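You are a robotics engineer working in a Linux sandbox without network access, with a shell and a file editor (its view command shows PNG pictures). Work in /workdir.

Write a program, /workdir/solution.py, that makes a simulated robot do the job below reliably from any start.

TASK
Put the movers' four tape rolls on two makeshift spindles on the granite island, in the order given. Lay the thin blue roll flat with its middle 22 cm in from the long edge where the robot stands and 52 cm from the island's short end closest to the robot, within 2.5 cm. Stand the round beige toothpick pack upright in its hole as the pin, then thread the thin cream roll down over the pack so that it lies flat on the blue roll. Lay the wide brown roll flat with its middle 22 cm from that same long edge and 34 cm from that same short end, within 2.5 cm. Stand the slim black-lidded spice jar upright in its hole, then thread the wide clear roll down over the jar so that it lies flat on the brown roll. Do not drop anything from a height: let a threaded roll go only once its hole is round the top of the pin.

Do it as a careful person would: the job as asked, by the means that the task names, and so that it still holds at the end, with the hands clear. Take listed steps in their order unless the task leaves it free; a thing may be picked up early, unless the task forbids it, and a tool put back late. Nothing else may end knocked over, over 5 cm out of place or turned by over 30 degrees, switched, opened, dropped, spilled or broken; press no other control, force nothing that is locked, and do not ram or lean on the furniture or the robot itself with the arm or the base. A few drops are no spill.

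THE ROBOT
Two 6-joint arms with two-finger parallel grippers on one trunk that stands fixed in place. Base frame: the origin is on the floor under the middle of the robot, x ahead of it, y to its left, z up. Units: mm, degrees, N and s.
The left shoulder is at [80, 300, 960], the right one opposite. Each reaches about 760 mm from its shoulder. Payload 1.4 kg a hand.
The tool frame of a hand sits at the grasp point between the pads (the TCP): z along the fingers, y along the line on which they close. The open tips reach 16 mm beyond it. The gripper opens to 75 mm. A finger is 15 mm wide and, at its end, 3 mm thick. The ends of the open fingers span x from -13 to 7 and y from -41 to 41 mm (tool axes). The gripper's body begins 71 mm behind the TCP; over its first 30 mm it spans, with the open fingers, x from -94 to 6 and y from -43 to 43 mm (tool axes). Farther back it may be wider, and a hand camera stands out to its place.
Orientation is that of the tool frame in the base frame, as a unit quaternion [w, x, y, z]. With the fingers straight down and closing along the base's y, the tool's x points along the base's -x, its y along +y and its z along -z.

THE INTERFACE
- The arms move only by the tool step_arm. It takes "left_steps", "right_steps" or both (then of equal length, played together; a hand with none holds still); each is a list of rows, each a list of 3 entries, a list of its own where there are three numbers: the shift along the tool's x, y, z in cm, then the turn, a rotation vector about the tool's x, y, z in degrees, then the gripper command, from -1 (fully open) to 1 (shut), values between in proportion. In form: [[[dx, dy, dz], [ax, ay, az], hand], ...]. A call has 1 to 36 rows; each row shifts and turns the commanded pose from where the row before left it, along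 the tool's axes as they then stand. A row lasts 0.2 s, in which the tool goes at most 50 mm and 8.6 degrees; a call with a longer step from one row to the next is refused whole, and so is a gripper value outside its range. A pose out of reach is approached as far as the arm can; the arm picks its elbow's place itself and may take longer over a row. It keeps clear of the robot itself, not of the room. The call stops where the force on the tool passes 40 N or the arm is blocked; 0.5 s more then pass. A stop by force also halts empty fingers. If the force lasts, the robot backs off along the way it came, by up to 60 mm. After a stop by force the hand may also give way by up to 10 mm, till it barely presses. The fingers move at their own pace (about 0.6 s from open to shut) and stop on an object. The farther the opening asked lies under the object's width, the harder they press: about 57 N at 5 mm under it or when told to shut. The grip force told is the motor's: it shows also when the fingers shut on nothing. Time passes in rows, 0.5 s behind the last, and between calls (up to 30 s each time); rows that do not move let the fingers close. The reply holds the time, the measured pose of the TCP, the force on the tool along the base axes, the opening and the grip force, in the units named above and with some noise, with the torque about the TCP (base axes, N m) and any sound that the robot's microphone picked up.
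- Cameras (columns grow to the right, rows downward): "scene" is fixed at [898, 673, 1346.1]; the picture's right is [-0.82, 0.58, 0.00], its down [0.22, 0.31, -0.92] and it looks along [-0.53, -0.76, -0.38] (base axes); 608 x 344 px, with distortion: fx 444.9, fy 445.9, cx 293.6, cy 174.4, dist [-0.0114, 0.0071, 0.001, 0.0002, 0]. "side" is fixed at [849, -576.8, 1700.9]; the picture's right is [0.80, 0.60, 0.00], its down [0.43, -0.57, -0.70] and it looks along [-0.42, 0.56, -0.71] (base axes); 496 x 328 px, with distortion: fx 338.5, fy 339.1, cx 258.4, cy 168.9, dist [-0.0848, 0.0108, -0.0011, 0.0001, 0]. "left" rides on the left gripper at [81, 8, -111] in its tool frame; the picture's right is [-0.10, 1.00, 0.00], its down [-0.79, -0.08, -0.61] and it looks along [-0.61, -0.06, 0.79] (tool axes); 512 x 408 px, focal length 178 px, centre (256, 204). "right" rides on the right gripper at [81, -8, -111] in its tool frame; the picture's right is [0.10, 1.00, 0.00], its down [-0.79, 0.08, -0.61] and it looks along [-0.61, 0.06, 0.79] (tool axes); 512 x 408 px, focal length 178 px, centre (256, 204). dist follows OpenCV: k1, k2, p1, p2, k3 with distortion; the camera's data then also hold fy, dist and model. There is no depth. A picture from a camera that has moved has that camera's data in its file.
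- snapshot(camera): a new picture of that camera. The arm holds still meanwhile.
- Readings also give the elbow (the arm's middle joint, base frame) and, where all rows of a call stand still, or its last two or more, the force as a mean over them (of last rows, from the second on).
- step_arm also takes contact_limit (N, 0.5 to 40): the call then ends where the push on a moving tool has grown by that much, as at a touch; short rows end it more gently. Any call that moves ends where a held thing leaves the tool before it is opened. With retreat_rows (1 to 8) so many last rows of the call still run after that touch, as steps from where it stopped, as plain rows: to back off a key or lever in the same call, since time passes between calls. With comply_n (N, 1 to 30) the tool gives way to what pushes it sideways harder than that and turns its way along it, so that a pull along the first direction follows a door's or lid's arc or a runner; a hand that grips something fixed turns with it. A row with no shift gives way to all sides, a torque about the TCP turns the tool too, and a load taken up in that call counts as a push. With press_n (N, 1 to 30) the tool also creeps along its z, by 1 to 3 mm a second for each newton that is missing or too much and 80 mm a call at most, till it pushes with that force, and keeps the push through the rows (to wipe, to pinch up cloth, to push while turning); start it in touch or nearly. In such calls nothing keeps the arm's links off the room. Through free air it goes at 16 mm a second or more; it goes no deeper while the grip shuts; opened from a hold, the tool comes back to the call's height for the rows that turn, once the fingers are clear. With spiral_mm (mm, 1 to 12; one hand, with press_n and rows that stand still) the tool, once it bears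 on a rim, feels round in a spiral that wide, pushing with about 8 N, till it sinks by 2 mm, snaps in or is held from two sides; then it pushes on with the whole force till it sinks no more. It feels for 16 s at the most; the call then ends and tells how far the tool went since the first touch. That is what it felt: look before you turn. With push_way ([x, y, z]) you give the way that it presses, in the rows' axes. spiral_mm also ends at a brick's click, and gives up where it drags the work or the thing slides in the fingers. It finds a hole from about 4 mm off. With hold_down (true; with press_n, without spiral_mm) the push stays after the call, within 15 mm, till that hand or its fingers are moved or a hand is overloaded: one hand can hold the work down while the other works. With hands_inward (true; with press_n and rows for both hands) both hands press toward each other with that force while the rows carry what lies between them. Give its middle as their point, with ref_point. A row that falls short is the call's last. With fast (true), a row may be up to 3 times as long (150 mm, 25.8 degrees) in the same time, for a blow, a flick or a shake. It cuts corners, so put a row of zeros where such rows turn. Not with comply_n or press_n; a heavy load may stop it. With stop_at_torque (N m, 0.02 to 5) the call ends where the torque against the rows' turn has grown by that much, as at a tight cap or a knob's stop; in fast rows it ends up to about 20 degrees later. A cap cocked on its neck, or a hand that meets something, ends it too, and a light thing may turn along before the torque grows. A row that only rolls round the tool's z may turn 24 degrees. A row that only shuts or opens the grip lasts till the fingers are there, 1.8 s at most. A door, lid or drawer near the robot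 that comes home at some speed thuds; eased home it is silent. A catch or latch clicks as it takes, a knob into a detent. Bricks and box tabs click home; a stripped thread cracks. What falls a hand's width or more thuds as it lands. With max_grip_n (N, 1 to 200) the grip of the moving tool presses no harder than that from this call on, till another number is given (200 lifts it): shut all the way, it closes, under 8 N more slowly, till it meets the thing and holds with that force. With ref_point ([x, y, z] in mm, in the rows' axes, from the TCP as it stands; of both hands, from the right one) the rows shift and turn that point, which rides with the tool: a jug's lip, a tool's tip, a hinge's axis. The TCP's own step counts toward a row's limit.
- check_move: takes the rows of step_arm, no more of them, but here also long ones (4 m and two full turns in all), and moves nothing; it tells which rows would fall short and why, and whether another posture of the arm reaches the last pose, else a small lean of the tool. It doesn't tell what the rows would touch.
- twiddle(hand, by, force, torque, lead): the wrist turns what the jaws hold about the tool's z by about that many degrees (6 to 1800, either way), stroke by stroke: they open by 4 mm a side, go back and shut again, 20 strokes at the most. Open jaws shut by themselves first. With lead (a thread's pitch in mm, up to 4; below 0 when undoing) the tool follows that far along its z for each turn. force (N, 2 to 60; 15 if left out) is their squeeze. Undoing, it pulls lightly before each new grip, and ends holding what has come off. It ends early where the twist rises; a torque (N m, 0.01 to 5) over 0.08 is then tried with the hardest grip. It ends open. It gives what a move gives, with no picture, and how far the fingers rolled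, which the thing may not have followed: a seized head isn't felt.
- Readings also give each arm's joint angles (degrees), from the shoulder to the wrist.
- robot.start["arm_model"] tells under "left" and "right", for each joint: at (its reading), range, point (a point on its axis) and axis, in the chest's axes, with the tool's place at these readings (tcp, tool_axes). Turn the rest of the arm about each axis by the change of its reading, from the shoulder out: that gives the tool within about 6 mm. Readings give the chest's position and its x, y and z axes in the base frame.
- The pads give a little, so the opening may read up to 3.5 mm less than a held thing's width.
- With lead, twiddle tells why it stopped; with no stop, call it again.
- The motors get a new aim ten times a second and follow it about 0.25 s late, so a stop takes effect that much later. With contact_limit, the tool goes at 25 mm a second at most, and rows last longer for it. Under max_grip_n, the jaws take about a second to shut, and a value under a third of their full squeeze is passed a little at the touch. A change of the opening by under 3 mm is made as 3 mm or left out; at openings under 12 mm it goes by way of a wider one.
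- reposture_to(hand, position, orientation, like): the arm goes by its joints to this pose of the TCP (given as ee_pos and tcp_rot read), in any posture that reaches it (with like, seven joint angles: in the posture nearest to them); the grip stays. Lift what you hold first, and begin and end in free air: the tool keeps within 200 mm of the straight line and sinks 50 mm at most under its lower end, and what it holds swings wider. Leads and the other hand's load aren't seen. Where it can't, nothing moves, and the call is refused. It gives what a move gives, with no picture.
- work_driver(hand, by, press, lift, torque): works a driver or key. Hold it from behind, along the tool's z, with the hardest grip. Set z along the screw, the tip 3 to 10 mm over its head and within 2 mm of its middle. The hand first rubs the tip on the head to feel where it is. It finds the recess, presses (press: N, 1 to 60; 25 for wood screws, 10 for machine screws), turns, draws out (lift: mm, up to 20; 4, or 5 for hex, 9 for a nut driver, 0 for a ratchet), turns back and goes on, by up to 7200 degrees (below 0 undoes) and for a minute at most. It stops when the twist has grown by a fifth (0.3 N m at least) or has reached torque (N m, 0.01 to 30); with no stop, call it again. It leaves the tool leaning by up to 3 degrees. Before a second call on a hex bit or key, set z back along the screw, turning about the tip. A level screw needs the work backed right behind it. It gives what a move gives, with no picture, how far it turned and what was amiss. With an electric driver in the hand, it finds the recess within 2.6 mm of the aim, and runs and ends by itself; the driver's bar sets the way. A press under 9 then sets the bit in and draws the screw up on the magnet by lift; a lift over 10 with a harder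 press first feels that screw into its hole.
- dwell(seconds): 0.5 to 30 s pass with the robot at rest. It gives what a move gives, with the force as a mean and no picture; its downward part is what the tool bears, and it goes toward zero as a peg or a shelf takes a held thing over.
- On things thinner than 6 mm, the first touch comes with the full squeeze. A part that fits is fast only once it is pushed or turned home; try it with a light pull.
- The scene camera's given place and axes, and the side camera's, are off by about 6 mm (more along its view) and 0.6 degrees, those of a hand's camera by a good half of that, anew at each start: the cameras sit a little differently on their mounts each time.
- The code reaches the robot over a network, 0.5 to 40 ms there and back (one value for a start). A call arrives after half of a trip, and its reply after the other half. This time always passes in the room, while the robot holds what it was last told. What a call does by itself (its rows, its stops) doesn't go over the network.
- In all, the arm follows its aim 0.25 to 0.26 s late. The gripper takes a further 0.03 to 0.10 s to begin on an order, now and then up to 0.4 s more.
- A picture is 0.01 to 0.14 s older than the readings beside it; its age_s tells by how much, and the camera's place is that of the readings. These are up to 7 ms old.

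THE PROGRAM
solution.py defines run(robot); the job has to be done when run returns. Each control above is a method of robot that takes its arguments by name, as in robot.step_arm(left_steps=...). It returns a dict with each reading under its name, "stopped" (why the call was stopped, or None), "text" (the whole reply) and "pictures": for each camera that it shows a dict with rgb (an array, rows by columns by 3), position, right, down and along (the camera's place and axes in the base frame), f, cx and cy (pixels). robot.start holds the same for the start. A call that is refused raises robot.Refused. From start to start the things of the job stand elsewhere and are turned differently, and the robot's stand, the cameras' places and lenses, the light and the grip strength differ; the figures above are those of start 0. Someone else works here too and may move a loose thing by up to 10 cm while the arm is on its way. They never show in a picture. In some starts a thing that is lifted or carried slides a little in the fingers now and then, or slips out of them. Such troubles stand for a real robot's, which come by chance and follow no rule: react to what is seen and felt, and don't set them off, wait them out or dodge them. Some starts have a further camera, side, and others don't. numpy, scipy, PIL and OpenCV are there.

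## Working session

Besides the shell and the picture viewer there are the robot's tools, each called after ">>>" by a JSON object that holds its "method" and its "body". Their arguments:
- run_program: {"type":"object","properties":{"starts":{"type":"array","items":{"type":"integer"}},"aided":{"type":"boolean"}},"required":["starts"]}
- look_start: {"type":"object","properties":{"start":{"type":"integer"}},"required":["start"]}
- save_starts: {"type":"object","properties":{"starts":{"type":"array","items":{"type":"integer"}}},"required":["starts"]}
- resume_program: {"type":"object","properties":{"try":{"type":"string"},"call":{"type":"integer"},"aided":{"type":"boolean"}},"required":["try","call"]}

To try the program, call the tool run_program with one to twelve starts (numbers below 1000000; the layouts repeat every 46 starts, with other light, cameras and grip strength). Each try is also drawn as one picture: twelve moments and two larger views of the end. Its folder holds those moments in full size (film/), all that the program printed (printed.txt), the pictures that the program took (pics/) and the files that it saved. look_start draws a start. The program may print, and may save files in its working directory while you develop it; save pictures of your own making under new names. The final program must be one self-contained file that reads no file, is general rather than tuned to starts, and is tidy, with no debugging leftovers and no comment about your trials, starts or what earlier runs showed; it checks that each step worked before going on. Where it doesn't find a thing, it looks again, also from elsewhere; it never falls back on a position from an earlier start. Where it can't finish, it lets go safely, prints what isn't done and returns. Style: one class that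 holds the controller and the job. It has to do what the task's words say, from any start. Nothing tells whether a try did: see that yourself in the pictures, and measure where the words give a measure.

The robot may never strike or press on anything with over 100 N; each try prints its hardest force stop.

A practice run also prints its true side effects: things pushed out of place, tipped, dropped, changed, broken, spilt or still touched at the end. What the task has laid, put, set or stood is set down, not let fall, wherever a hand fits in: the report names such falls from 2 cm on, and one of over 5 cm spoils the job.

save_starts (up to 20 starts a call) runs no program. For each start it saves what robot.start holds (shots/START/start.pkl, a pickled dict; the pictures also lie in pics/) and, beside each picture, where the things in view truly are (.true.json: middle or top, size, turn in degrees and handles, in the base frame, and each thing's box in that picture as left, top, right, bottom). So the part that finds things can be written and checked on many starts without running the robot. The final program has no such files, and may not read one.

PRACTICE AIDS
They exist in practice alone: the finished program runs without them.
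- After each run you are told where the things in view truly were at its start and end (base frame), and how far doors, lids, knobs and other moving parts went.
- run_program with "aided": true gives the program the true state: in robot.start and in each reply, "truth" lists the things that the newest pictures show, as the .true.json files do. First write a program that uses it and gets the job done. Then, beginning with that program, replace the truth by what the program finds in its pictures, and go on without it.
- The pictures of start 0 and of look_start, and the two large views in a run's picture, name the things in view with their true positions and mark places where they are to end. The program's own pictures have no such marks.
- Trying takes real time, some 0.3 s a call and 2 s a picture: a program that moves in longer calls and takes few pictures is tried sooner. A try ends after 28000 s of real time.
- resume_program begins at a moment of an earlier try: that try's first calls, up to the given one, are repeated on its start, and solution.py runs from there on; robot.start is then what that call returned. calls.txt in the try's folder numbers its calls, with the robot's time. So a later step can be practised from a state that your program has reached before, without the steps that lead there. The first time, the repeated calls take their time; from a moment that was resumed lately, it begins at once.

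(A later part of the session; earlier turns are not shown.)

```bash
cd /workdir; cat src/head.py src/init.py
```

```text
"""Threads four tape rolls on two makeshift spindles on the granite island.

Things are round, so a pose is six numbers: the middle of the foot and the axis. One Kalman filter holds
these poses, the island's corner and the error of every camera. Units are mm and degrees.
"""
import contextlib
import itertools
from types import SimpleNamespace as Record

import cv2
import numpy as np
from scipy.spatial import KDTree
from scipy.spatial.transform import Rotation

TOP, SLAB = 914.0, 30.0
UP = np.array([0.0, 0.0, 1.0])
HANDS = {"left": 1, "right": -1}
HAND_ERROR = np.array([5, 5, 7, 3, 3, 3.0])
HAND_DRIFT = np.array([1.8, 1.8, 1.8, 0.4, 0.4, 0.4])
CAMERA_ERROR = np.array([6, 6, 6, 0.5, 0.5, 0.5])

# The island's edges: a point counted from the corner, and the direction with the top on its right.
EDGES = {"long edge": ((0, -450, 0), (0, 1, 0)), "short end": ((240, 0, 0), (1, 0, 0))}

# Mean and spread of log brightness, warmth, tint and upright stripes, with the granite's colour as zero.
PAINTS = {
    "granite": ((0, 0, 0, -0.45), (0.11, 0.04, 0.012, 0.45)),
    "shade": ((-0.3, 0.02, 0.015, -0.4), (0.2, 0.06, 0.025, 0.55)),
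    "glare": ((0.3, -0.11, -0.01, -0.3), (0.16, 0.06, 0.016, 0.6)),
    "blue": ((-0.65, -0.56, -0.12, -0.4), (0.25, 0.1, 0.07, 0.8)),
    "blue top": ((-0.15, -0.52, -0.09, -0.4), (0.2, 0.14, 0.08, 0.9)),
    "cream": ((0, -0.045, -0.029, -0.5), (0.17, 0.026, 0.009, 0.6)),
    "cream top": ((0.43, -0.09, -0.043, -0.5), (0.09, 0.03, 0.015, 0.9)),
    "brown": ((-0.72, 0.45, 0.01, -0.2), (0.17, 0.09, 0.025, 0.8)),
    "brown top": ((-0.22, 0.3, 0.025, -0.6), (0.17, 0.13, 0.028, 0.8)),
    "clear": ((-0.3, 0.35, -0.125, -0.3), (0.17, 0.06, 0.025, 0.8)),
    "clear top": ((0.17, 0.24, -0.125, -0.6), (0.11, 0.09, 0.035, 0.9)),
    "card": ((-0.55, 0.165, -0.01, -0.6), (0.22, 0.04, 0.018, 0.7)),
    "card top": ((0.07, 0.14, -0.045, -0.6), (0.15, 0.08, 0.03, 1.0)),
    "sticks": ((-0.1, -0.01, 0.002, 0.65), (0.17, 0.027, 0.01, 0.55)),
    "stick tips": ((0.45, -0.09, -0.03, -0.2), (0.07, 0.028, 0.024, 0.6)),
    "label": ((0.05, -0.13, -0.005, -0.1), (0.26, 0.04, 0.02, 0.8)),
    "spice": ((-1.05, 0.13, 0.6, -0.3), (0.42, 0.1, 0.17, 0.9)),
    "lid": ((-1.45, -0.14, 0.02, -0.4), (0.5, 0.07, 0.055, 1.0)),
    "lid top": ((-0.6, -0.21, -0.005, -0.6), (0.2, 0.05, 0.025, 0.8)),
}
UNGLARED = np.float32([-0.05, 0.026, 0])
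PAINT = {name: index for index, name in enumerate(PAINTS)}
TELLING = np.array([0.4 if name.startswith(("card", "label", "lid")) else 1 for name in PAINTS] + [0, 0])
STONE, NOTHING = len(PAINTS), len(PAINTS) + 1


def thing(*tubes):
    """A thing made of tubes: outer radius, inner radius, bottom, top, paint of the wall, paint of the top."""
    return Record(tubes=[(*tube[:4], PAINT[tube[4]], PAINT[tube[5]]) for tube in tubes],
                  radius=tubes[0][0], hole=tubes[-1][1], height=tubes[-1][3])


def roll(paint, radius, height):
    top = paint + " top"
    return thing((radius, 44, 1.4, height - 1.4, paint, top), (44, 41, 0, height, top, top),
                 (41, 38, 0, height, "card", "card top"))


THINGS = {
    "blue": roll("blue", 50, 24),
    "brown": roll("brown", 54, 48),
    "clear": roll("clear", 54, 48),
    "jar": thing((22, 0, 3, 13, "spice", "spice"), (22, 0, 13, 71, "label", "spice"), (22, 0, 71, 76, "spice", "spice"),
                 (19.6, 0, 76, 86.5, "spice", "spice"), (19.5, 0, 86.5, 99.3, "lid", "lid top")),
    "cream": roll("cream", 50, 24),
    "pack": thing((30.7, 0, 1.5, 67, "sticks", "stick tips")),
}

# The steps in their order. Per thing: what it goes into or onto, the height at which it rests, how far over
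# that it is let go, and how far over that it clears what is there.
STEPS = {
    "blue": Record(hosts=(), level=0, fall=0, rise=20, task="lay the blue roll in its place"),
    "pack": Record(hosts=("blue",), level=0, fall=0, rise=38, task="stand the toothpick pack in the blue roll"),
    "cream": Record(hosts=("blue", "pack"), level=24, fall=15, rise=55, task="thread the cream roll over the pack"),
    "brown": Record(hosts=(), level=0, fall=0, rise=20, task="lay the brown roll in its place"),
    "jar": Record(hosts=("brown",), level=0, fall=0, rise=62, task="stand the spice jar in the brown roll"),
    "clear": Record(hosts=("brown", "jar"), level=48, fall=0, rise=65, task="thread the clear roll over the jar"),
}
ASIDE = Record(hosts=(), level=0, fall=0, rise=20)
SITES = {"blue": (220, -520), "brown": (220, -340)}

# One finger's outline as the hand camera sees it, in tool axes with y counted from the pad.
FINGER = np.array([(-53, 0, -55), (-8, 0, 14.4), (7.5, 0, 16), (6, 2.4, 16), (5.3, 7.6, -10.6), (6.5, 24.4, -53.6),
                   (8, 24, -66), (-60, 24, -70)])

# Balls round the hand (x, y, z, radius in tool axes): one finger, counted from its pad, and the rest.
FINGER_BALLS = np.array([(-1, 2, 11, 6), (-3, 3, -2, 10), (-8, 6, -20, 15), (-16, 12, -40, 22), (-16, 14, -62, 24),
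                         (-55, 10, -62, 24)])
HAND_BALLS = np.array([(-20, 22, -88, 30), (-20, -22, -88, 30), (-68, 22, -88, 30), (-68, -22, -88, 30),
                       (-44, 0, -130, 35), (-44, 0, -170, 42), (-44, 0, -240, 45),
                       (20, 4, -122, 10), (45, 6, -122, 10), (65, 7, -122, 10), (88, 8, -120, 17)])
HEADINGS = np.arange(-50, 51, 10)
IMPOSSIBLE = 1000

# Where the left hand waits and where else it looks from: place, heading and tilt. The right one mirrors it.
LOOKOUTS = [((330, 400, 1080), -15, 25), ((420, 170, 1110), -15, 35), ((360, 600, 1080), 5, 30)]


def unit(vectors):
    return vectors / (np.linalg.norm(vectors, axis=-1, keepdims=True) + 1e-12)


def turn(rotation_vector):
    return Rotation.from_rotvec(rotation_vector, degrees=True).as_matrix()


def twist(axes):
    return Rotation.from_matrix(axes).as_rotvec(degrees=True)


def frame(point, axes=np.eye(3)):
    """One frame, or a stack of them."""
    result = np.zeros(max(np.shape(point)[:-1], axes.shape[:-2], key=len) + (4, 4))
    result[..., :3, :3], result[..., :3, 3], result[..., 3, 3] = axes, point, 1
    return result


def facing(heading, tilt):
    """The tool's axes with the fingers tilted from straight down toward a heading."""
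    return turn([0, 0, heading]) @ turn([0, 180 - tilt, 0])


def between(start, end, pace):
    """Frames that lead evenly from one to the other, without the first."""
    shift, swing = end[:3, 3] - start[:3, 3], twist(start[:3, :3].T @ end[:3, :3])
    count = 1 + int(max(np.linalg.norm(shift) / pace, np.linalg.norm(swing) / 7))
    shares = np.arange(1, count + 1)[:, None] / count
    return frame(start[:3, 3] + shares * shift, start[:3, :3] @ turn(shares * swing))


def carried(by, pose):
    """A thing's pose, given in the frame `by`, in that frame's parent."""
    return np.r_[by[:3, :3] @ pose[:3] + by[:3, 3], by[:3, :3] @ pose[3:]]


def blur(image, sigma):
    return cv2.GaussianBlur(image, (0, 0), sigma)


def project(view, points):
    depth = points[..., 2:]
    return np.where(depth > 5, points[..., :2] / np.maximum(depth, 5) * view.focal + view.centre, -99)


def cells(view, points):
    """Row and column of the pixels that show the points; those outside land on the unusable border."""
    scale = view.focal / np.maximum(points[..., 2], 0.01)
    return tuple(np.clip(points[..., i] * scale + float(view.centre[i] + 0.5), 0, size - 1).astype(np.int32)
                 for i, size in zip((1, 0), view.usable.shape))


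def sample(image, pixels):
    return cv2.remap(image, pixels.astype(np.float32), None, cv2.INTER_LINEAR, borderMode=cv2.BORDER_REPLICATE)


def cast(name, pose, rays):
    """How far along each ray from the camera it meets the thing, and the paint there."""
    foot, axis, shape = pose[:3], unit(pose[3:]), THINGS[name]
    depth, paint = np.full(len(rays), np.inf), np.full(len(rays), NOTHING)
    middle = foot + axis * shape.height / 2
    if middle @ middle - np.max(unit(rays) @ middle, initial=0) ** 2 > shape.radius ** 2 + shape.height ** 2 / 4:
        return depth, paint
    eye_height, rise = -foot @ axis, rays @ axis + 1e-9
    eye, flat = -foot - eye_height * axis, rays - rise[:, None] * axis
    a, b = (flat ** 2).sum(1) + 1e-9, flat @ eye

    def within(radius):
        root = np.sqrt(np.maximum(b * b - a * (eye @ eye - radius ** 2), 0))
        return (-b - root) / a, (-b + root) / a

    for outer, inner, bottom, top, wall, face in shape.tubes:
        ends = (bottom - eye_height) / rise, (top - eye_height) / rise
        enter, leave = within(outer)
        enter, leave = np.maximum(enter, np.minimum(*ends)), np.minimum(leave, np.maximum(*ends))
        hole = within(inner)
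        enter = np.where((enter > hole[0]) & (enter < hole[1]), hole[1], enter)
        hit = (enter > 0) & (enter < leave) & (enter < depth)
        depth[hit], paint[hit] = enter[hit], np.where(enter == ends[1], face, wall)[hit]
    return depth, paint


def climb(score, start, spread, rounds, rng):
    """Cross-entropy search for the best score; `score` gets the present guess and the tries round it."""
    best, scatter = start, 2 * spread
    for _ in range(rounds):
        tries = best + rng.standard_normal((240, len(start))) @ np.linalg.cholesky(scatter).T
        surprise = ((tries - start) * np.linalg.solve(spread, (tries - start).T).T).sum(1)
        elite = tries[np.argsort(0.004 * surprise - score(best, tries))[:14]]
        best, scatter = elite.mean(0), 1.5 * np.cov(elite.T) + 0.1 * scatter
    return best


class Job:
    def __init__(self, robot):
        self.robot, self.now, self.rng = robot, robot.start, np.random.default_rng(0)
        pictures = robot.start["pictures"]
        self.fixed = [camera for camera in pictures if camera not in HANDS]
        self.part = {name: 6 * i + np.arange(6) for i, name in enumerate([*THINGS, *HANDS, *self.fixed])}
        size = 6 * len(self.part) + 3
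        self.part.update({name: [size - 1 - i] for i, name in enumerate([*EDGES, "yaw"])})
        self.state, self.doubt = np.zeros(size), np.zeros((size, size))
        self.found, self.unsure, self.held, self.granite, self.arms, self.setbacks = set(), set(THINGS), {}, {}, {}, 0
        self.assume("long edge", 300, 300)
        self.assume("short end", 250, 300)
        self.assume("yaw", 0, 0.5)
        for camera in self.fixed:
            self.assume(camera, 0, CAMERA_ERROR)
        for hand in HANDS:
            self.assume(hand, 0, HAND_ERROR)
            tool = self.reading(hand)
            self.arms[hand] = Record(mount=np.linalg.inv(tool) @ self.camera_frame(pictures[hand]),
                                     mount_error=np.zeros(3), seen_at=tool, aim=tool, jaws=75, parked=False,
                                     chain=self.chain(robot.start["arm_model"][hand], robot.start["chest position"]))

    def reading(self, hand):
        w, x, y, z = self.now[hand + "_tcp_rot"]
        return frame(self.now[hand + "_ee_pos"], Rotation.from_quat([x, y, z, w]).as_matrix())
```

```bash
cd /workdir; cat src/plan.py
```

```text
    # ---- Planning; `tools` are true frames of a hand, `aims` are frames as its motors read them

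    @staticmethod
    def chain(model, chest):
        """An arm as three links in the upright plane that its first joint turns."""
        points, axes, joints = np.add(model["point"], chest), np.array(model["axis"]), [1, 3, 4]
        wrist = points[6] + axes[6] * ((points[5] - points[6]) @ axes[6])
        flat = [complex((point - points[0]) @ np.cross(axes[1], UP), point[2]) for point in (*points[joints], wrist)]
        return Record(base=points[0], shoulder=flat[0], links=np.diff(flat), at=np.array(model["at"])[joints],
                      limits=np.array(model["range"])[joints], wrist=model["tool_axes"] @ (wrist - chest - model["tcp"]))

    def outward(self, hand, points):
        return unit((points - self.arms[hand].chain.base) * [1, 1, 0])

    def aims(self, hand, tools):
        error = self.state[self.part[hand]]
        return frame(-error[:3]) @ tools @ frame(np.zeros(3), turn(-error[3:]))

    def reach(self, hand, aims):
        """About how many mm the arm has to spare at each aim."""
        chain = self.arms[hand].chain
        wrist = aims[..., :3, 3] + aims[..., :3, :3] @ chain.wrist
        outward, lengths = self.outward(hand, wrist), abs(chain.links)
        x, y, z, place = ((v * outward).sum(-1) + 1j * v[..., 2]
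                          for v in (*np.moveaxis(aims[..., :3, :3], -1, 0), wrist - chain.base * [1, 1, 0]))
        span = place - lengths[2] * z / abs(z) - chain.shoulder
        cosine = (lengths[0] ** 2 + abs(span) ** 2 - lengths[1] ** 2) / (2 * lengths[0] * abs(span))
        upper = lengths[0] * np.exp(1j * (np.angle(span) + np.arccos(np.clip(cosine, -1, 1))))
        joints = chain.at - np.diff(np.angle(np.stack([upper, span - upper, z], -1) / chain.links, True), prepend=0)
        bend, spin = np.arccos(np.minimum(abs(z), 1)), np.arctan2((y / z).imag, -(x / z).imag)
        degrees = np.minimum(np.minimum(joints - chain.limits[:, 0], chain.limits[:, 1] - joints).min(-1),
                             np.minimum(85 - np.degrees(bend), 115 - abs(np.degrees(spin))))
        return np.minimum(lengths[:2].sum() - abs(span), 3 * degrees)

    def balls(self, hand, jaws):
        finger = FINGER_BALLS + [0, jaws / 2, 0, 0]
        return np.vstack([finger, finger * [1, -1, 1, 1], HAND_BALLS * [1, HANDS[hand], 1, 1]])

    def load(self, name):
        """Balls along the rims of a held thing, in tool axes."""
        shape, ring = THINGS[name], turn(np.arange(0, 360, 30)[:, None] * UP)[:, :, 0]
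        rims = np.vstack([(shape.radius - 8) * ring + height * UP for height in (10, shape.height - 10)])
        body = np.linalg.inv(self.grip(name))
        return np.c_[rims @ body[:3, :3].T + body[:3, 3], np.full(len(rims), 10)]

    def room(self, tools, balls, ignored):
        """How far the balls stay from the top and from the things on it."""
        points = (tools[..., :3, :3] @ balls[:, :3].T).swapaxes(-1, -2) + tools[..., None, :3, 3]
        gaps = points[..., 2] - TOP + 6
        for name in self.found & set(THINGS) - set(self.held) - set(ignored):
            offsets = points - self.pose(name)[:3]
            beside = np.hypot(offsets[..., 0], offsets[..., 1]) - THINGS[name].radius
            above = offsets[..., 2] - THINGS[name].height
            gaps = np.minimum(gaps, np.where(np.minimum(beside, above) > 0, np.hypot(beside, above),
                                             np.maximum(beside, above)))
        return (gaps - balls[:, 3]).min(-1)

    @staticmethod
    def grips(name):
        """Ways to take a thing, as tool frames counted from its foot, and their costs.

        A roll is pinched by its wall, a pin near its top; a pin at arm's length with the fingertips alone.
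        """
        shape, ways = THINGS[name], []
        for tilt in range(20, 54, 3) if shape.hole else range(29, 90, 3):
            axes = facing(0, tilt)
            if shape.hole:
                depth = 12 + shape.height / 8
                for side in (1, -1):
                    tip = [0.35 * depth * np.tan(np.radians(tilt)), side * ((shape.radius + shape.hole) / 2 - 1.5),
                           shape.height - depth]
                    ways.append((frame(tip - axes @ [3, 0, 16], axes), 0.2 * tilt))
            else:
                depth = 14 if name == "pack" else 6 + 10 * np.cos(np.radians(tilt))
                ways += [(frame([-short, 0, shape.height - depth], axes), 0.2 * tilt + 0.08 * short ** 2)
                         for short in (0, 6, 12, 17, 21) if short <= 20 * np.sin(np.radians(tilt)) + 2]
        return map(np.array, zip(*ways))

    def grip(self, name):
        """The tool's frame counted from the foot of the thing that it holds."""
        foot, axis = np.split(self.state[self.part[name]], 2)
        axis = unit(axis)
        ahead = unit(np.cross([0, 1, 0], axis))
        return np.linalg.inv(frame(foot, np.array([ahead, np.cross(axis, ahead), axis]).T))

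    @staticmethod
    def backed(tools, up, back=0):
        """Tools raised, and drawn back against their heading."""
        return frame(up * UP - back * unit(np.cross(tools[..., :3, 1], UP))) @ tools

    def stances(self, hand, name, grips, foot, step=None, ignored=()):
        """For each grip the heading's turn and the cost of taking the thing at a place, or of putting it there."""
        shape, outward = THINGS[name], self.outward(hand, foot)
        turns = turn((np.degrees(np.arctan2(outward[1], outward[0])) + HEADINGS)[:, None] * UP)
        tools = frame(foot, turns)[:, None] @ grips
        if step:
            way, jaws = [(step.fall, 0), (step.rise + 5, 0)], 24 if shape.hole else 75
            ignored = (*ignored, *step.hosts) if shape.hole else ignored
        else:
            way, jaws = [(0, 0), (35, 0) if shape.hole else (15, 55)], 46 if shape.hole else 75
        path = np.stack([self.backed(tools, *offset) for offset in way])
        reach = self.reach(hand, self.aims(hand, path)).min(0)
        room = self.room(path, self.balls(hand, jaws), (name, *ignored)).min(0)
        cost = (0.05 * abs(HEADINGS[:, None]) + 0.05 * np.maximum(20 - reach, 0) ** 2
                + 0.04 * np.maximum(25 - room, 0) ** 2 + IMPOSSIBLE * ((reach < 1) | (room < 3)))
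        return turns[cost.argmin(0)], cost.min(0) + IMPOSSIBLE * (self.gap(name, foot, step, ignored) < 8)

    def gap(self, name, foot, step, ignored=()):
        """How far from the others a thing would stand that is put there."""
        others = self.found & set(THINGS) - {name, *step.hosts, *ignored} if step else ()
        return min((np.linalg.norm((self.pose(other)[:3] - foot)[:2]) - THINGS[other].radius - THINGS[name].radius
                    for other in others), default=np.inf)

    def plan(self, name, source, target, step, hands=HANDS, ignored=()):
        """The cheapest hand and grip that carry a thing from one place to the other."""
        grips, own_costs = self.grips(name)
        middle, plans = np.mean([self.goal(site) for site in SITES], 0), []
        for hand in hands:
            turns, costs = self.stances(hand, name, grips, source, None, ignored)
            costs += own_costs + self.stances(hand, name, grips, target, step, ignored)[1]
            costs += 4 * (grips[:, 1, 3] * (source - middle)[1] > 44 * 200)
            costs += self.rng.uniform(0, min(self.setbacks, 4), len(costs))
            best = costs.argmin()
            plans.append(Record(name=name, hand=hand, step=step, target=target, cost=costs[best],
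                                stance=frame(np.zeros(3), turns[best]) @ grips[best]))
        return min(plans, key=lambda plan: plan.cost)

    def spare_spots(self, name):
        """Free places on the top for setting a thing aside."""
        island = self.island(self.state)
        spots = [carried(island, np.r_[x, y, 0, UP])[:3] for x in (80, 150, 220) for y in range(-740, -79, 60)]
        return [spot for spot in spots if self.gap(name, spot, ASIDE) > 35
                and all(np.linalg.norm(spot - self.goal(site)) > 140 for site in SITES)]

    def choose(self, name):
        """The next carry toward a step: the step itself, or one that sets its thing or an obstacle aside."""
        source, step = self.pose(name)[:3], STEPS[name]
        direct = self.plan(name, source, self.goal(name), step)
        if direct.cost < IMPOSSIBLE:
            return direct
        for other in list(STEPS)[list(STEPS).index(name):]:
            plans = [self.plan(other, self.pose(other)[:3], spot, ASIDE) for spot in self.spare_spots(other)]
            for plan in plans:
                kept = self.pose(other)
                self.state[self.part[other][:3]] = plan.target
                plan.cost += self.plan(name, self.pose(name)[:3], self.goal(name), step).cost
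                self.state[self.part[other]] = kept
            if plans and min(plan.cost for plan in plans) < IMPOSSIBLE:
                return min(plans, key=lambda plan: plan.cost)
        raise RuntimeError(f"the {name} is out of reach or hemmed in")

    def route(self, hand, goal):
        """Corners of a short way to the goal that keeps the hand and its load off everything."""
        start, balls = self.tool(hand), self.balls(hand, self.now[hand + "_grip_width"])
        balls = np.vstack([balls, *(self.load(name) for name in self.held if self.held[name] == hand)])
        ends = np.array([start, goal])
        at_ends = np.minimum(self.room(ends, balls, ()), 25)
        offsets = (0, 0), (30, 0), (60, 0), (100, 0), (30, 30), (60, 40), (100, 60), (60, 90), (110, 110), (150, 150)
        raised = [[frame(up * UP - back * self.outward(hand, end[:3, 3])) @ end for up, back in offsets] for end in ends]

        def cost(corners):
            path = np.concatenate([between(*leg, 15) for leg in itertools.pairwise([start, *corners])])
            from_ends = np.linalg.norm(path[:, None, :3, 3] - ends[:, :3, 3], axis=2)
            wanted = np.minimum((at_ends + 0.4 * from_ends).min(1), 30)
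            return (np.linalg.norm(np.diff(path[:, :3, 3], axis=0, prepend=ends[:1, :3, 3]), axis=1).sum()
                    + 60 * np.maximum(wanted - self.room(path, balls, ()), 0).max()
                    + 500 * np.maximum(1 - self.reach(hand, self.aims(hand, path)), 0).max())

        return min(((*pair, goal) for pair in itertools.product(*raised)), key=cost)
```

```bash
cd /workdir; cat src/move.py src/job.py
```

```text
    # ---- Moving

    def move(self, hand, aims=(), pace=30, rest=0, **options):
        """Commands the hand through the aims; raises RuntimeError if it is stopped or loses its load."""
        arm, path = self.arms[hand], [self.arms[hand].aim]
        for aim in aims:
            path += list(between(path[-1], aim, pace))
        path = np.array(path + path[-1:] * rest)
        rows = [[(step[:3, 3] / 10).tolist(), twist(step[:3, :3]).tolist(), float(1 - arm.jaws / 37.5)]
                for step in np.linalg.inv(path[:-1]) @ path[1:]]
        arm.aim, arm.parked = path[-1], arm.parked and not len(aims)
        for first in range(0, len(rows), 36):
            self.now = self.robot.step_arm(**{hand + "_steps": rows[first:first + 36]}, **options)
            trouble = self.now["stopped"] or next((key for key in self.now if "out of reach" in key), None)
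            if trouble:
                arm.aim = self.reading(hand)
            for name in list(self.held):
                if self.now[self.held[name] + "_grip_width"] < 6:
                    self.lose(name)
                    trouble = f"the {name} has slipped out of the fingers"
            if trouble:
                raise RuntimeError(trouble)

    def lose(self, name):
        foot = self.pose(name)[:3]
        del self.held[name]
        self.stand(name, np.r_[foot[:2], TOP], 20)
        self.unsure.add(name)

    def come_to_rest(self, hand):
        """A joint that sticks may break free late, so this waits till the readings stand still."""
        for _ in range(4):
            before = self.reading(hand)
            self.move(hand, rest=1)
            if abs(self.reading(hand) - before).max() < 1.5:
                break

    def set_jaws(self, hand, width, **options):
        self.arms[hand].jaws = min(width, 75)
        self.move(hand, rest=3, **options)

    def reachable(self, hand, aim):
        """The nearest aim that the arm reaches, drawn back and tilted up as little as may be."""
        backs, tilts = np.reshape(np.mgrid[0:60:1.5, 0:16:3], (2, -1, 1))
        aims = frame(-backs * self.outward(hand, aim[:3, 3])) @ aim @ frame(np.zeros(3), turn(tilts * [0, -1, 0]))
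        return aims[np.argmin((backs + 5 * tilts)[:, 0] + 100 * np.maximum(0.5 - self.reach(hand, aims), 0))]

    def travel(self, hand, goal):
        """Goes round the things to a goal in free air."""
        sag = max(self.arms[hand].aim[2, 3] - self.reading(hand)[2, 3], 12)
        aims = [self.reachable(hand, frame(sag * UP) @ self.aims(hand, tool)) for tool in self.route(hand, goal)]
        self.move(hand, aims, 20 if self.held else 30)

    def steer(self, hand, goal, point=(0, 0, 0), stride=14):
        """Leads a point of the tool straight to where the goal has it, making up for sag and friction."""
        arm, point = self.arms[hand], np.r_[point, 1]
        start, end = (self.tool(hand) @ point)[:3], (goal @ point)[:3]
        count = 1 + int(np.linalg.norm(end - start) / stride)
        for index in range(1, count + 5):
            tool = self.tool(hand)
            shift = start + (end - start) * min(index / count, 1) - (tool @ point)[:3]
            swing = twist(goal[:3, :3] @ tool[:3, :3].T)
            swing *= 0.7 * (np.linalg.norm(swing) > 2)
            lag = (arm.aim - self.reading(hand))[:3, 3]
            if index > count and (abs(shift) < [1.3, 1.3, 2]).all() or lag[2] < -20 or np.linalg.norm(lag) > 40:
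                break
            shift *= min(1.5 * stride / np.linalg.norm(shift), 1) * np.array([1, 1, 0.85])
            pivot = (arm.aim @ point)[:3]
            aim = frame(pivot + shift, turn(swing)) @ frame(-pivot) @ arm.aim
            self.move(hand, [self.reachable(hand, aim)], 10, rest=1)

    def rise(self, hand, height):
        self.steer(hand, self.backed(self.tool(hand), height), stride=25)

    def go_to_lookout(self, hand, index=0):
        place, heading, tilt = LOOKOUTS[index]
        if index or not self.arms[hand].parked:
            self.travel(hand, frame(np.multiply(place, [1, HANDS[hand], 1]), facing(HANDS[hand] * heading, tilt)))
            self.arms[hand].parked = index == 0

    def park(self, but=None):
        for hand in HANDS:
            if hand != but:
                self.go_to_lookout(hand)

    # ---- The job

    def picture(self, camera):
        if camera in HANDS:
            self.come_to_rest(camera)
        return self.robot.snapshot(camera=camera)["pictures"][camera]

    def look(self, camera, wanted=(), edges=False):
        seen = self.study(self.develop(camera, self.picture(camera)), wanted, edges)
        self.unsure -= seen
        return seen

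    def begin(self):
        """Takes stock of the room, brings the hands over the top and finds how their cameras sit."""
        for camera in self.fixed:
            self.unsure -= self.study(self.develop(camera, self.robot.start["pictures"][camera]), THINGS, True)
        for hand, arm in self.arms.items():
            self.move(hand, [frame(max(1020 - arm.aim[2, 3], 0) * UP) @ arm.aim])
        self.park()
        for hand in HANDS:
            picture = self.picture(hand)
            self.calibrate(self.develop(hand, picture))
            self.unsure -= self.study(self.develop(hand, picture), THINGS, True)

    def survey(self):
        """Looks from one place after another till every thing and edge is found, first nearby and then anywhere."""
        views = [(camera, None) for camera in self.fixed]
        views += [(hand, index) for index in range(len(LOOKOUTS)) for hand in HANDS]
        for _ in range(2):
            for camera, lookout in views:
                if not self.unsure and self.found >= set(EDGES):
                    return
                self.park(but=camera)
                if camera in HANDS:
                    self.go_to_lookout(camera, lookout)
                self.look(camera, [name for name in THINGS if name in self.unsure], True)
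            self.found -= self.unsure
        if self.unsure or not self.found >= set(EDGES):
            raise LookupError("not found: " + ", ".join({*THINGS, *EDGES} - self.found))

    def goal(self, name):
        """Where a thing's foot belongs."""
        if name in SITES:
            return carried(self.island(self.state), np.r_[SITES[name], 0, UP])[:3]
        return np.r_[self.pose(STEPS[name].hosts[-1])[:2], TOP + STEPS[name].level]

    def done(self, name):
        hosts = STEPS[name].hosts
        if not self.found >= {name, *hosts, *EDGES} or name in self.held or name in self.unsure:
            return False
        if hosts:
            inner, outer = sorted((THINGS[name], THINGS[hosts[-1]]), key=lambda shape: shape.hole)
            play = outer.hole - inner.radius + 7
        else:
            play = 22 if any(self.done(pin) for pin in STEPS if STEPS[pin].hosts == (name,)) else 12
        miss, axis = np.split(self.pose(name) - np.r_[self.goal(name), 0, 0, 0], 2)
        return np.hypot(*miss[:2]) < play and abs(miss[2]) < 9 and unit(axis)[2] > np.cos(np.radians(10))

    def sight(self, hand, name):
        """Makes sure by a picture that the thing is still where the hand is going."""
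        expected = self.pose(name)[:3]
        if name not in self.look(hand, [name]):
            self.unsure.add(name)
            raise RuntimeError(f"the {name} is not in sight")
        if np.linalg.norm(self.pose(name)[:3] - expected) > 20:
            raise RuntimeError(f"the {name} is not where it was")

    def pick(self, plan):
        name, hand, shape = plan.name, plan.hand, THINGS[plan.name]
        stance = lambda *offset: self.backed(frame(self.pose(name)[:3]) @ plan.stance, *offset)
        self.park(but=hand)
        self.arms[hand].jaws = 46 if shape.hole else 75
        self.travel(hand, stance(75, 50) if shape.hole else stance(70, 110))
        self.sight(hand, name)
        plan = self.plan(name, self.pose(name)[:3], plan.target, plan.step, [hand])
        if plan.cost >= IMPOSSIBLE:
            raise RuntimeError(f"the {hand} hand has no way to the {name}")
        near = (35, 0) if shape.hole else (15, 55)
        self.travel(hand, stance(*near))
        self.steer(hand, stance(*near))
        self.sight(hand, name)
        for _ in range(3):
            self.steer(hand, stance(0))
            self.sight(hand, name)
            miss = abs((self.tool(hand) - stance(0))[:3, 3] @ np.array([plan.stance[:3, 1], UP]).T)
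            if (miss < [3, 3.5]).all() and np.linalg.norm((self.tool(hand) - stance(0))[:3, 3]) < 6:
                break
        if (miss > 8).any():
            raise RuntimeError(f"the fingers do not get round the {name}")
        self.set_jaws(hand, 0, max_grip_n=30 if name == "pack" else 200)
        width = shape.radius - shape.hole + 3 if shape.hole else 2 * shape.radius - 4
        if abs(self.now[hand + "_grip_width"] - width) > 8:
            raise RuntimeError(f"the fingers have not caught the {name}")
        self.grabbed(name, hand)
        self.rise(hand, 35)
        self.look(hand, [name])

    def put(self, name, step, target):
        """Brings the held thing over its place, lines it up by pictures, lowers it and lets go."""
        hand, shape = self.held[name], THINGS[name]
        turns, costs = self.stances(hand, name, self.grip(name)[None], target, step)
        if costs[0] >= IMPOSSIBLE:
            raise RuntimeError(f"the {name} cannot be put down as it is held")
        in_hand = lambda: self.state[self.part[name]][:3]
        bias = turns[0][:, 1] * np.sign(self.grip(name)[1, 3]) * (3 if step.level else 0)
        place = lambda: (self.goal(name) if step is STEPS[name] else target) + bias
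        stance = lambda height: frame(place() + height * UP, turns[0]) @ self.grip(name)
        self.travel(hand, stance(step.rise + 8))
        for attempt in range(6):
            seen = self.look(hand, [name, *step.hosts[:1]])
            if step.hosts and not seen & set(step.hosts):
                self.unsure |= set(step.hosts)
            if not all(map(self.done, step.hosts)) or np.linalg.norm(place() - target) > 25:
                raise RuntimeError(f"the place for the {name} is not as it was")
            miss = self.pose(name)[:3] - place() - step.rise * UP
            if attempt and name in seen and np.hypot(*miss[:2]) < 2 + 0.6 * attempt:
                break
            self.steer(hand, stance(step.rise), in_hand())
        else:
            raise RuntimeError(f"the {name} does not line up")
        for _ in range(3):
            self.steer(hand, stance(step.fall), in_hand(), 9)
            self.look(hand)
            miss = self.pose(name)[:3] - place() - step.fall * UP
            if miss[2] < 5 and np.hypot(*miss[:2]) < 6:
                break
        if miss[2] > 10:
            raise RuntimeError(f"the {name} does not go down")
        self.release(name, step)

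    def release(self, name, step):
        """Opens the fingers, draws them out and sees how the thing lies."""
        foot, hand = np.r_[self.pose(name)[:2], TOP + step.level], self.held.pop(name)
        self.assume(name, np.r_[foot, UP], [5, 5, 5, 0.07, 0.07, 0])
        self.unsure.add(name)
        self.set_jaws(hand, self.now[hand + "_grip_width"] + (7 if step.level else 14 if THINGS[name].hole else 25))
        self.rise(hand, 40)
        self.travel(hand, self.backed(self.tool(hand), 20, 45))
        if name in self.look(hand, [name]) and self.done(name):
            self.stand(name, np.r_[self.pose(name)[:2], foot[2]], 2.5)

    def recover(self):
        """Gets the hands clear after a setback, and sets a held thing aside."""
        for hand, arm in self.arms.items():
            if not arm.parked:
                if hand not in self.held.values() and arm.jaws == 0:
                    self.set_jaws(hand, self.now[hand + "_grip_width"] + 20)
                self.rise(hand, np.clip(TOP + 140 - self.tool(hand)[2, 3], 0, 50))
        for name, hand in list(self.held.items()):
            self.look(hand, [name])
            cost = lambda spot: (self.stances(hand, name, self.grip(name)[None], spot, ASIDE)[1][0]
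                                 + 0.1 * np.linalg.norm(spot - self.pose(name)[:3]))
            self.put(name, ASIDE, min(self.spare_spots(name), key=cost))

    def work(self):
        """Carries things till every step holds, also after a last look with the hands clear."""
        checked, troubled = False, False
        for _ in range(30):
            try:
                if troubled:
                    self.recover()
                troubled = False
                self.survey()
                name = next((name for name in STEPS if not self.done(name)), None)
                if name:
                    checked, plan = False, self.choose(name)
                    self.pick(plan)
                    self.put(plan.name, plan.step, plan.target)
                elif checked:
                    return self.park()
                else:
                    checked, self.unsure = True, {name for name in THINGS if THINGS[name].hole}
            except RuntimeError as trouble:
                print("Setback:", trouble)
                troubled, self.setbacks = True, self.setbacks + 1

    def let_go(self):
        """Lowers whatever is still held till it touches, and takes the hands away."""
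        for name, hand in list(self.held.items()):
            with contextlib.suppress(RuntimeError):
                down = frame((TOP - 5 - self.pose(name)[2]) * UP) @ self.arms[hand].aim
                self.move(hand, [self.reachable(hand, down)], 5, contact_limit=15)
            if name in self.held:
                self.release(name, ASIDE)
        self.park()

    def run(self):
        for phase in (self.begin, self.work, self.let_go):
            try:
                phase()
            except (RuntimeError, LookupError, self.robot.Refused) as trouble:
                print("Stopped:", trouble)
        left = [step.task for name, step in STEPS.items() if not self.done(name)]
        print("Not done: " + "; ".join(left) if left else "Both spindles are done.")


def run(robot):
    Job(robot).run()
```

```bash
cd /workdir; cat src/see.py
```

```text
    # ---- Pictures

    def develop(self, camera, picture):
        """Turns a picture into maps of how much each pixel looks like each paint."""
        rgb, centre = np.asarray(picture["rgb"]), np.array([picture["cx"], picture["cy"]], float)
        focal = picture["f"]
        if picture.get("dist") is not None:
            lens = lambda fy: np.array([[focal, 0, centre[0]], [0, fy, centre[1]], [0, 0, 1]])
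            maps = cv2.initUndistortRectifyMap(lens(picture["fy"]), np.array(picture["dist"], float), None,
                                               lens(focal), rgb.shape[1::-1], cv2.CV_32FC1)
            rgb = cv2.remap(rgb, *maps, cv2.INTER_CUBIC)
        view = Record(camera=camera, focal=focal, centre=centre, told=self.camera_frame(picture),
                      usable=np.pad(np.ones(np.array(rgb.shape[:2]) - 4, bool), 2))
        red, green, blue = np.log(rgb.astype(np.float32) + 12).transpose(2, 0, 1)
        warmth = green - blue
        colour = np.dstack([(red + 2 * green + blue) / 4, warmth, red - green - 0.55 * warmth])
        fingers = np.zeros(rgb.shape[:2], np.uint8)
        if camera in HANDS:
            view.tool = view.told @ np.linalg.inv(self.arms[camera].mount)
            self.drift(camera, view.tool)
            for outline in self.fingers(camera):
                pixels = project(view, outline - self.arms[camera].mount_error).round().astype(np.int32)
                cv2.fillConvexPoly(fingers, cv2.convexHull(pixels), 1)
            fingers[int(pixels[6, 1]):] = 1
            fingers = cv2.dilate(fingers, np.ones((5, 5), np.uint8))
        place = self.placed(view, self.state)
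        top = np.dstack(np.broadcast_arrays(*np.ogrid[390:900:8, -550:170:8], TOP)).reshape(-1, 3)
        top = (top - place[:3, 3]) @ place[:3, :3]
        bare = (view.usable & (fingers == 0))[cells(view, top)]
        bare[bare] = self.scenery(self.poses(view), top[bare])[1] == NOTHING
        stone = blur(colour, 0.8)[cells(view, top[bare])]
        if camera in self.granite:
            stone = stone[abs(stone[:, 1] - self.granite[camera][1] + 0.03) < 0.13]
        if len(stone) > 150:
            warmest = np.argsort(stone[:, 1])[int(0.6 * len(stone)):int(0.95 * len(stone))]
            self.granite[camera] = np.median(stone[warmest], 0) - UNGLARED
        view.colour = colour - self.granite.get(camera, np.median(colour, (0, 1)))
        smooth = blur(view.colour, 0.7)
        grey = (smooth[..., 0] < -0.3) & (abs(smooth[..., 1] + 0.2) < 0.16) & (abs(smooth[..., 2]) < 0.08)
        view.usable &= cv2.dilate(fingers & grey, np.ones((5, 5), np.uint8)) == 0
        view.paints = self.paint_maps([*smooth.transpose(2, 0, 1), self.stripes(view, place[2, :3])])
        return view

    @staticmethod
    def camera_frame(picture):
        axes = np.array([picture["right"], picture["down"], picture["along"]]).T
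        return frame(picture["position"], Rotation.from_matrix(axes).as_matrix())

    @staticmethod
    def stripes(view, up):
        """Log ratio of the contrast across the upright direction to that along it."""
        rows, columns = np.indices(view.usable.shape)
        angle = np.arctan2(up[1] - (rows - view.centre[1]) / view.focal * up[2],
                           up[0] - (columns - view.centre[0]) / view.focal * up[2]).astype(np.float32)
        dx, dy = (cv2.Scharr(view.colour[..., 0].copy(), -1, *order) / 32 for order in ((1, 0), (0, 1)))
        across, along = dx * np.sin(angle) - dy * np.cos(angle), dx * np.cos(angle) + dy * np.sin(angle)
        return np.log((blur(abs(across), 1.8) + 0.002) / (blur(abs(along), 1.8) + 0.002))

    @staticmethod
    def paint_maps(features):
        density = np.array([(1 + sum(((x - m) / s) ** 2 for x, m, s in zip(features, mean, spread)) / 12) ** -8
                            / (34 * float(np.prod(spread))) for mean, spread in PAINTS.values()])
        stone = density[0] + 0.25 * density[1] + 0.1 * density[2]
        warm = np.exp(-((features[1] - 0.03) / 0.13) ** 4 - (features[2] / 0.07) ** 4)
        return np.concatenate([density / (density + stone + 0.5), [warm, 0 * warm]])

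    def fingers(self, hand):
        """Both fingers' outlines in the frame of the hand's camera, as it is told."""
        mount = self.arms[hand].mount
        outline = FINGER + [0, self.now[hand + "_grip_width"] / 2, 0]
        return [(outline * [1, side, 1] - mount[:3, 3]) @ mount[:3, :3] for side in (1, -1)]

    def calibrate(self, view):
        """Finds from the fingers' outline how the camera really sits on its hand."""
        steps = np.linspace(0.1, 0.9, 6)[:, None, None]
        points, outward = [], []
        for side, outline in zip((1, -1), self.fingers(view.camera)):
            runs = np.diff(outline[:6], axis=0)
            points.append(outline[:5] + steps * runs)
            outward.append(unit(side * np.cross(runs, points[-1])[..., :2]))
        points, outward = np.reshape(points, (-1, 3)), np.reshape(outward, (-1, 2))
        light = np.minimum(view.colour[..., 0], -0.3)

        def contrast(_, errors, gap):
            pixels = project(view, points - errors[:, None])
            return 2 * (sample(light, pixels + gap * outward) - sample(light, pixels - gap * outward)).mean(1)

        rough = climb(lambda *args: contrast(*args, 3), np.zeros(3), 9 * np.eye(3), 3, self.rng)
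        self.arms[view.camera].mount_error = climb(lambda *args: contrast(*args, 1), rough, 4 * np.eye(3), 5, self.rng)

    # ---- Fitting one thing in one picture; poses are in the camera's frame

    @staticmethod
    def scenery(poses, rays):
        """Depth and paint of the first thing on each ray."""
        depth, paint = np.full(len(rays), np.inf), np.full(len(rays), NOTHING)
        for name, pose in poses.items():
            own_depth, own_paint = cast(name, pose, rays)
            paint, depth = np.where(own_depth < depth, own_paint, paint), np.minimum(own_depth, depth)
        return depth, paint

    def patch(self, name, pose, others):
        """Points on the thing and beside it, with the paint that they should and should not show."""
        if name in EDGES:
            points, normals = self.outline(name, pose, others)[:2]
            sides = np.array([-0.025, -0.008, 0.008, 0.025])
            on = np.repeat(sides < 0, len(points)) / 120
            return Record(points=np.vstack([points + side * points[:, 2:] * normals for side in sides]),
                          paint=np.full(len(on), STONE), on=on, off=on[::-1])
        shape, axis = THINGS[name], unit(pose[3:])
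        middle = pose[:3] + axis * shape.height / 2
        across = unit(np.cross(axis, middle))
        upward = unit(np.cross(middle, across))
        tall = shape.height / 2 * abs(axis @ upward) + shape.radius * abs(axis @ unit(middle))
        count = np.arange(520)
        spots = (2 * np.c_[count / len(count), count * 0.618034 % 1] - 1) * [shape.radius + 10, tall + 10] * 1.15
        rays = middle + spots @ [across, upward]
        depth, paint = cast(name, pose, rays)
        on, cover = np.isfinite(depth), self.scenery(others, rays)[0]
        if not on.any():
            return Record(points=rays, paint=paint, on=0.0 * count, off=0.0 * count)
        weight = on / np.sqrt(np.bincount(paint)[paint]) * TELLING[paint]
        gaps, nearest = KDTree(spots[on]).query(spots[~on])
        paint[~on] = paint[on][nearest]
        off = np.zeros(len(rays))
        off[~on] = np.exp(-gaps / 12) * TELLING[paint[~on]]
        return Record(points=rays * np.where(on, depth, 1)[:, None], paint=paint,
                      on=weight / weight.sum() * (depth < cover), off=off / (off.sum() + 1e-9) * np.isinf(cover))

    @staticmethod
    def rate(view, patch, pose, tries):
        """How well the picture shows the patch when its thing is moved from the pose to each try (up to 1)."""
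        arms, leans = patch.points - pose[:3], (tries[:, 3:] - pose[3:])[..., None]
        turns = np.eye(3) + leans * pose[3:] - pose[3:, None] * leans.transpose(0, 2, 1)
        rows, columns = cells(view, (turns @ arms.T + tries[:, :3, None]).astype(np.float32).transpose(0, 2, 1))
        usable = view.usable[rows, columns]
        match = view.paints[patch.paint, rows, columns] * usable
        on, off = (match @ weight / (0.7 * (usable @ weight) + 0.3) for weight in (patch.on, patch.off))
        return on - off

    def outline(self, name, pose, others):
        """The thing's visible edges: points, normals, the paints behind and ahead, the length each stands for."""
        foot, axis = pose[:3], unit(pose[3:])
        if name in EDGES:
            points = foot + np.linspace(-0.92, 0.92, 60)[:, None] * np.linalg.norm(EDGES[name][0]) * axis
            points = points[self.scenery(others, points)[1] == NOTHING]
            return (points, unit(np.cross(axis, points)), *(np.full(len(points), x) for x in (STONE, NOTHING, 6)))
        across = unit(np.cross(axis, foot))
        toward = np.cross(axis, across)
        angles = (np.arange(40)[:, None] + 0.5) * np.pi / 20
        ring, tubes = np.cos(angles) * toward + np.sin(angles) * across, THINGS[name].tubes
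        parts = [(foot + radius * ring + height * axis, np.cross(axis, ring), radius * np.pi / 20) for radius, height
                 in sorted({(radius, height) for tube in tubes for radius in tube[:2] if radius for height in tube[2:4]})]
        for (radius, _, bottom, top, *_), side in itertools.product(tubes, (1, -1)):
            near = min(radius / max(-foot @ toward, 1e-6), 1)
            rim = foot + radius * (near * toward + side * np.sqrt(1 - near ** 2) * across)
            heights = np.arange(bottom + 2, top, 4)[:, None]
            parts.append((rim + heights * axis, np.tile(axis, (len(heights), 1)), 4))
        points, runs = (np.vstack([part[i] for part in parts]) for i in (0, 1))
        normals = np.cross(runs, unit(points))
        lengths = np.concatenate([np.full(len(part[0]), part[2]) for part in parts]) * np.linalg.norm(normals, axis=1)
        normals = unit(normals)
        depth, paint = self.scenery({**others, name: pose}, np.vstack([points - 0.3 * normals, points + 0.3 * normals]))
        behind, ahead = paint.reshape(2, -1)
        seen = (behind != ahead) & ((1 - depth.reshape(2, -1).min(0)) * np.linalg.norm(points, axis=1) < 7)
        return points[seen], normals[seen], behind[seen], ahead[seen], lengths[seen]

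    @staticmethod
    def trace(view, points, normals, behind, ahead, reach):
        """For each edge point: how many pixels along its normal the picture has that edge, and how clearly."""
        way, steps = unit(normals[:, :2]), np.arange(-reach - 2, reach + 2.1, 0.5)
        lines = project(view, points)[:, None] + steps[:, None] * way[:, None]
        colour = sum(sample(view.colour, lines + shift * way[:, None, ::-1] * [1, -1]) for shift in (-1.3, 0, 1.3)) / 3
        slope = np.linalg.norm((colour[:, 6:-2] - colour[:, 2:-6]) * [1, 2, 3], axis=2)
        columns, rows = np.clip(lines + 0.5, 0, np.array(view.usable.shape[::-1]) - 1).astype(int).transpose(2, 0, 1)
        change = view.paints[ahead[:, None], rows, columns] - view.paints[behind[:, None], rows, columns]
        steps = steps[4:-4]
        strength = slope / (slope + 0.15) * np.clip(0.15 + change[:, 8:] - change[:, :-8], 0.02, 1)
        each, best = np.arange(len(points)), (strength * np.exp(-0.5 * (steps / reach) ** 2)).argmax(1)
        nearby = np.clip(best[:, None] + np.arange(-3, 4), 0, len(steps) - 1)
        peak = slope[each[:, None], nearby] ** 4 + 1e-12
        offset = (peak * steps[nearby]).sum(1) / peak.sum(1)
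        return offset, np.minimum(3 * strength[each, best], 1), view.usable[rows, columns][:, 3:-3].all(1)

    def snap(self, view, name, start, spread, others):
        """Draws a pose onto the picture's edges; gives it with its covariance and the share of edges that fit."""
        pose, prior, known, fitting = start, np.linalg.inv(2 * spread), 0, 0
        for reach in (4, 3, 2, 2):
            points, normals, behind, ahead, lengths = self.outline(name, pose, others)
            if len(points) < 6:
                break
            offset, clarity, usable = self.trace(view, points, normals, behind, ahead, reach)
            scale = view.focal / np.maximum(points[:, 2], 5)
            shift = normals * (scale / np.maximum(np.linalg.norm(normals[:, :2], axis=1), 0.1))[:, None]
            arms = points - pose[:3]
            rows = np.c_[shift, shift * (arms @ pose[3:])[:, None] - (shift @ pose[3:])[:, None] * arms]
            share = np.minimum(lengths * scale / 6, 1) * usable
            step = np.zeros(6)
            for _ in range(4):
                agreement = clarity / (1 + ((offset - rows @ step) / (0.3 * reach + 0.3)) ** 2) ** 2
                known = rows.T @ (rows * (share * (agreement + 0.03))[:, None])
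                step = np.linalg.solve(known + prior, rows.T @ (share * agreement * offset) + prior @ (start - pose))
            pose, fitting = pose + step, share @ agreement / (share.sum() + 1)
            pose[3:] = unit(pose[3:])
        return pose, np.linalg.inv(known + prior / 100), fitting

    def fit(self, view, name, start, spread, others):
        """The thing's pose near `start`, first by its colours and then by its edges."""
        score = lambda pose, tries: self.rate(view, self.patch(name, pose, others), pose, tries)
        pose = climb(score, start, spread, 4, self.rng)
        pose, noise, fitting = self.snap(view, name, pose, spread, others)
        colours = score(pose, pose[None])[0]
        return Record(pose=pose, noise=noise, colours=colours, edges=fitting, quality=(colours + fitting) / 2)

    def scan(self, view, name, spots, others):
        """The best looking places for the upright thing among spots on the top."""
        eye = np.linalg.inv(self.placed(view, self.state))
        poses = np.c_[spots @ eye[:3, :3].T + eye[:3, 3], np.tile(eye[:3, 2], (len(spots), 1))]
        poses, spots = (array[view.usable[cells(view, poses[:, :3])] & (poses[:, 2] > 60)] for array in (poses, spots))
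        blocks, scores = spots[:, :2] // 80 @ [1, 100], np.zeros(len(spots))
        for block in np.unique(blocks):
            inside = poses[blocks == block]
            scores[blocks == block] = self.rate(view, self.patch(name, inside.mean(0), others), inside.mean(0), inside)
        found = []
        while len(found) < 3 and scores.size and scores.max() > 0.12:
            found.append(spots[scores.argmax()])
            scores[np.linalg.norm(spots - found[-1], axis=1) < 50] = 0
        return found
```

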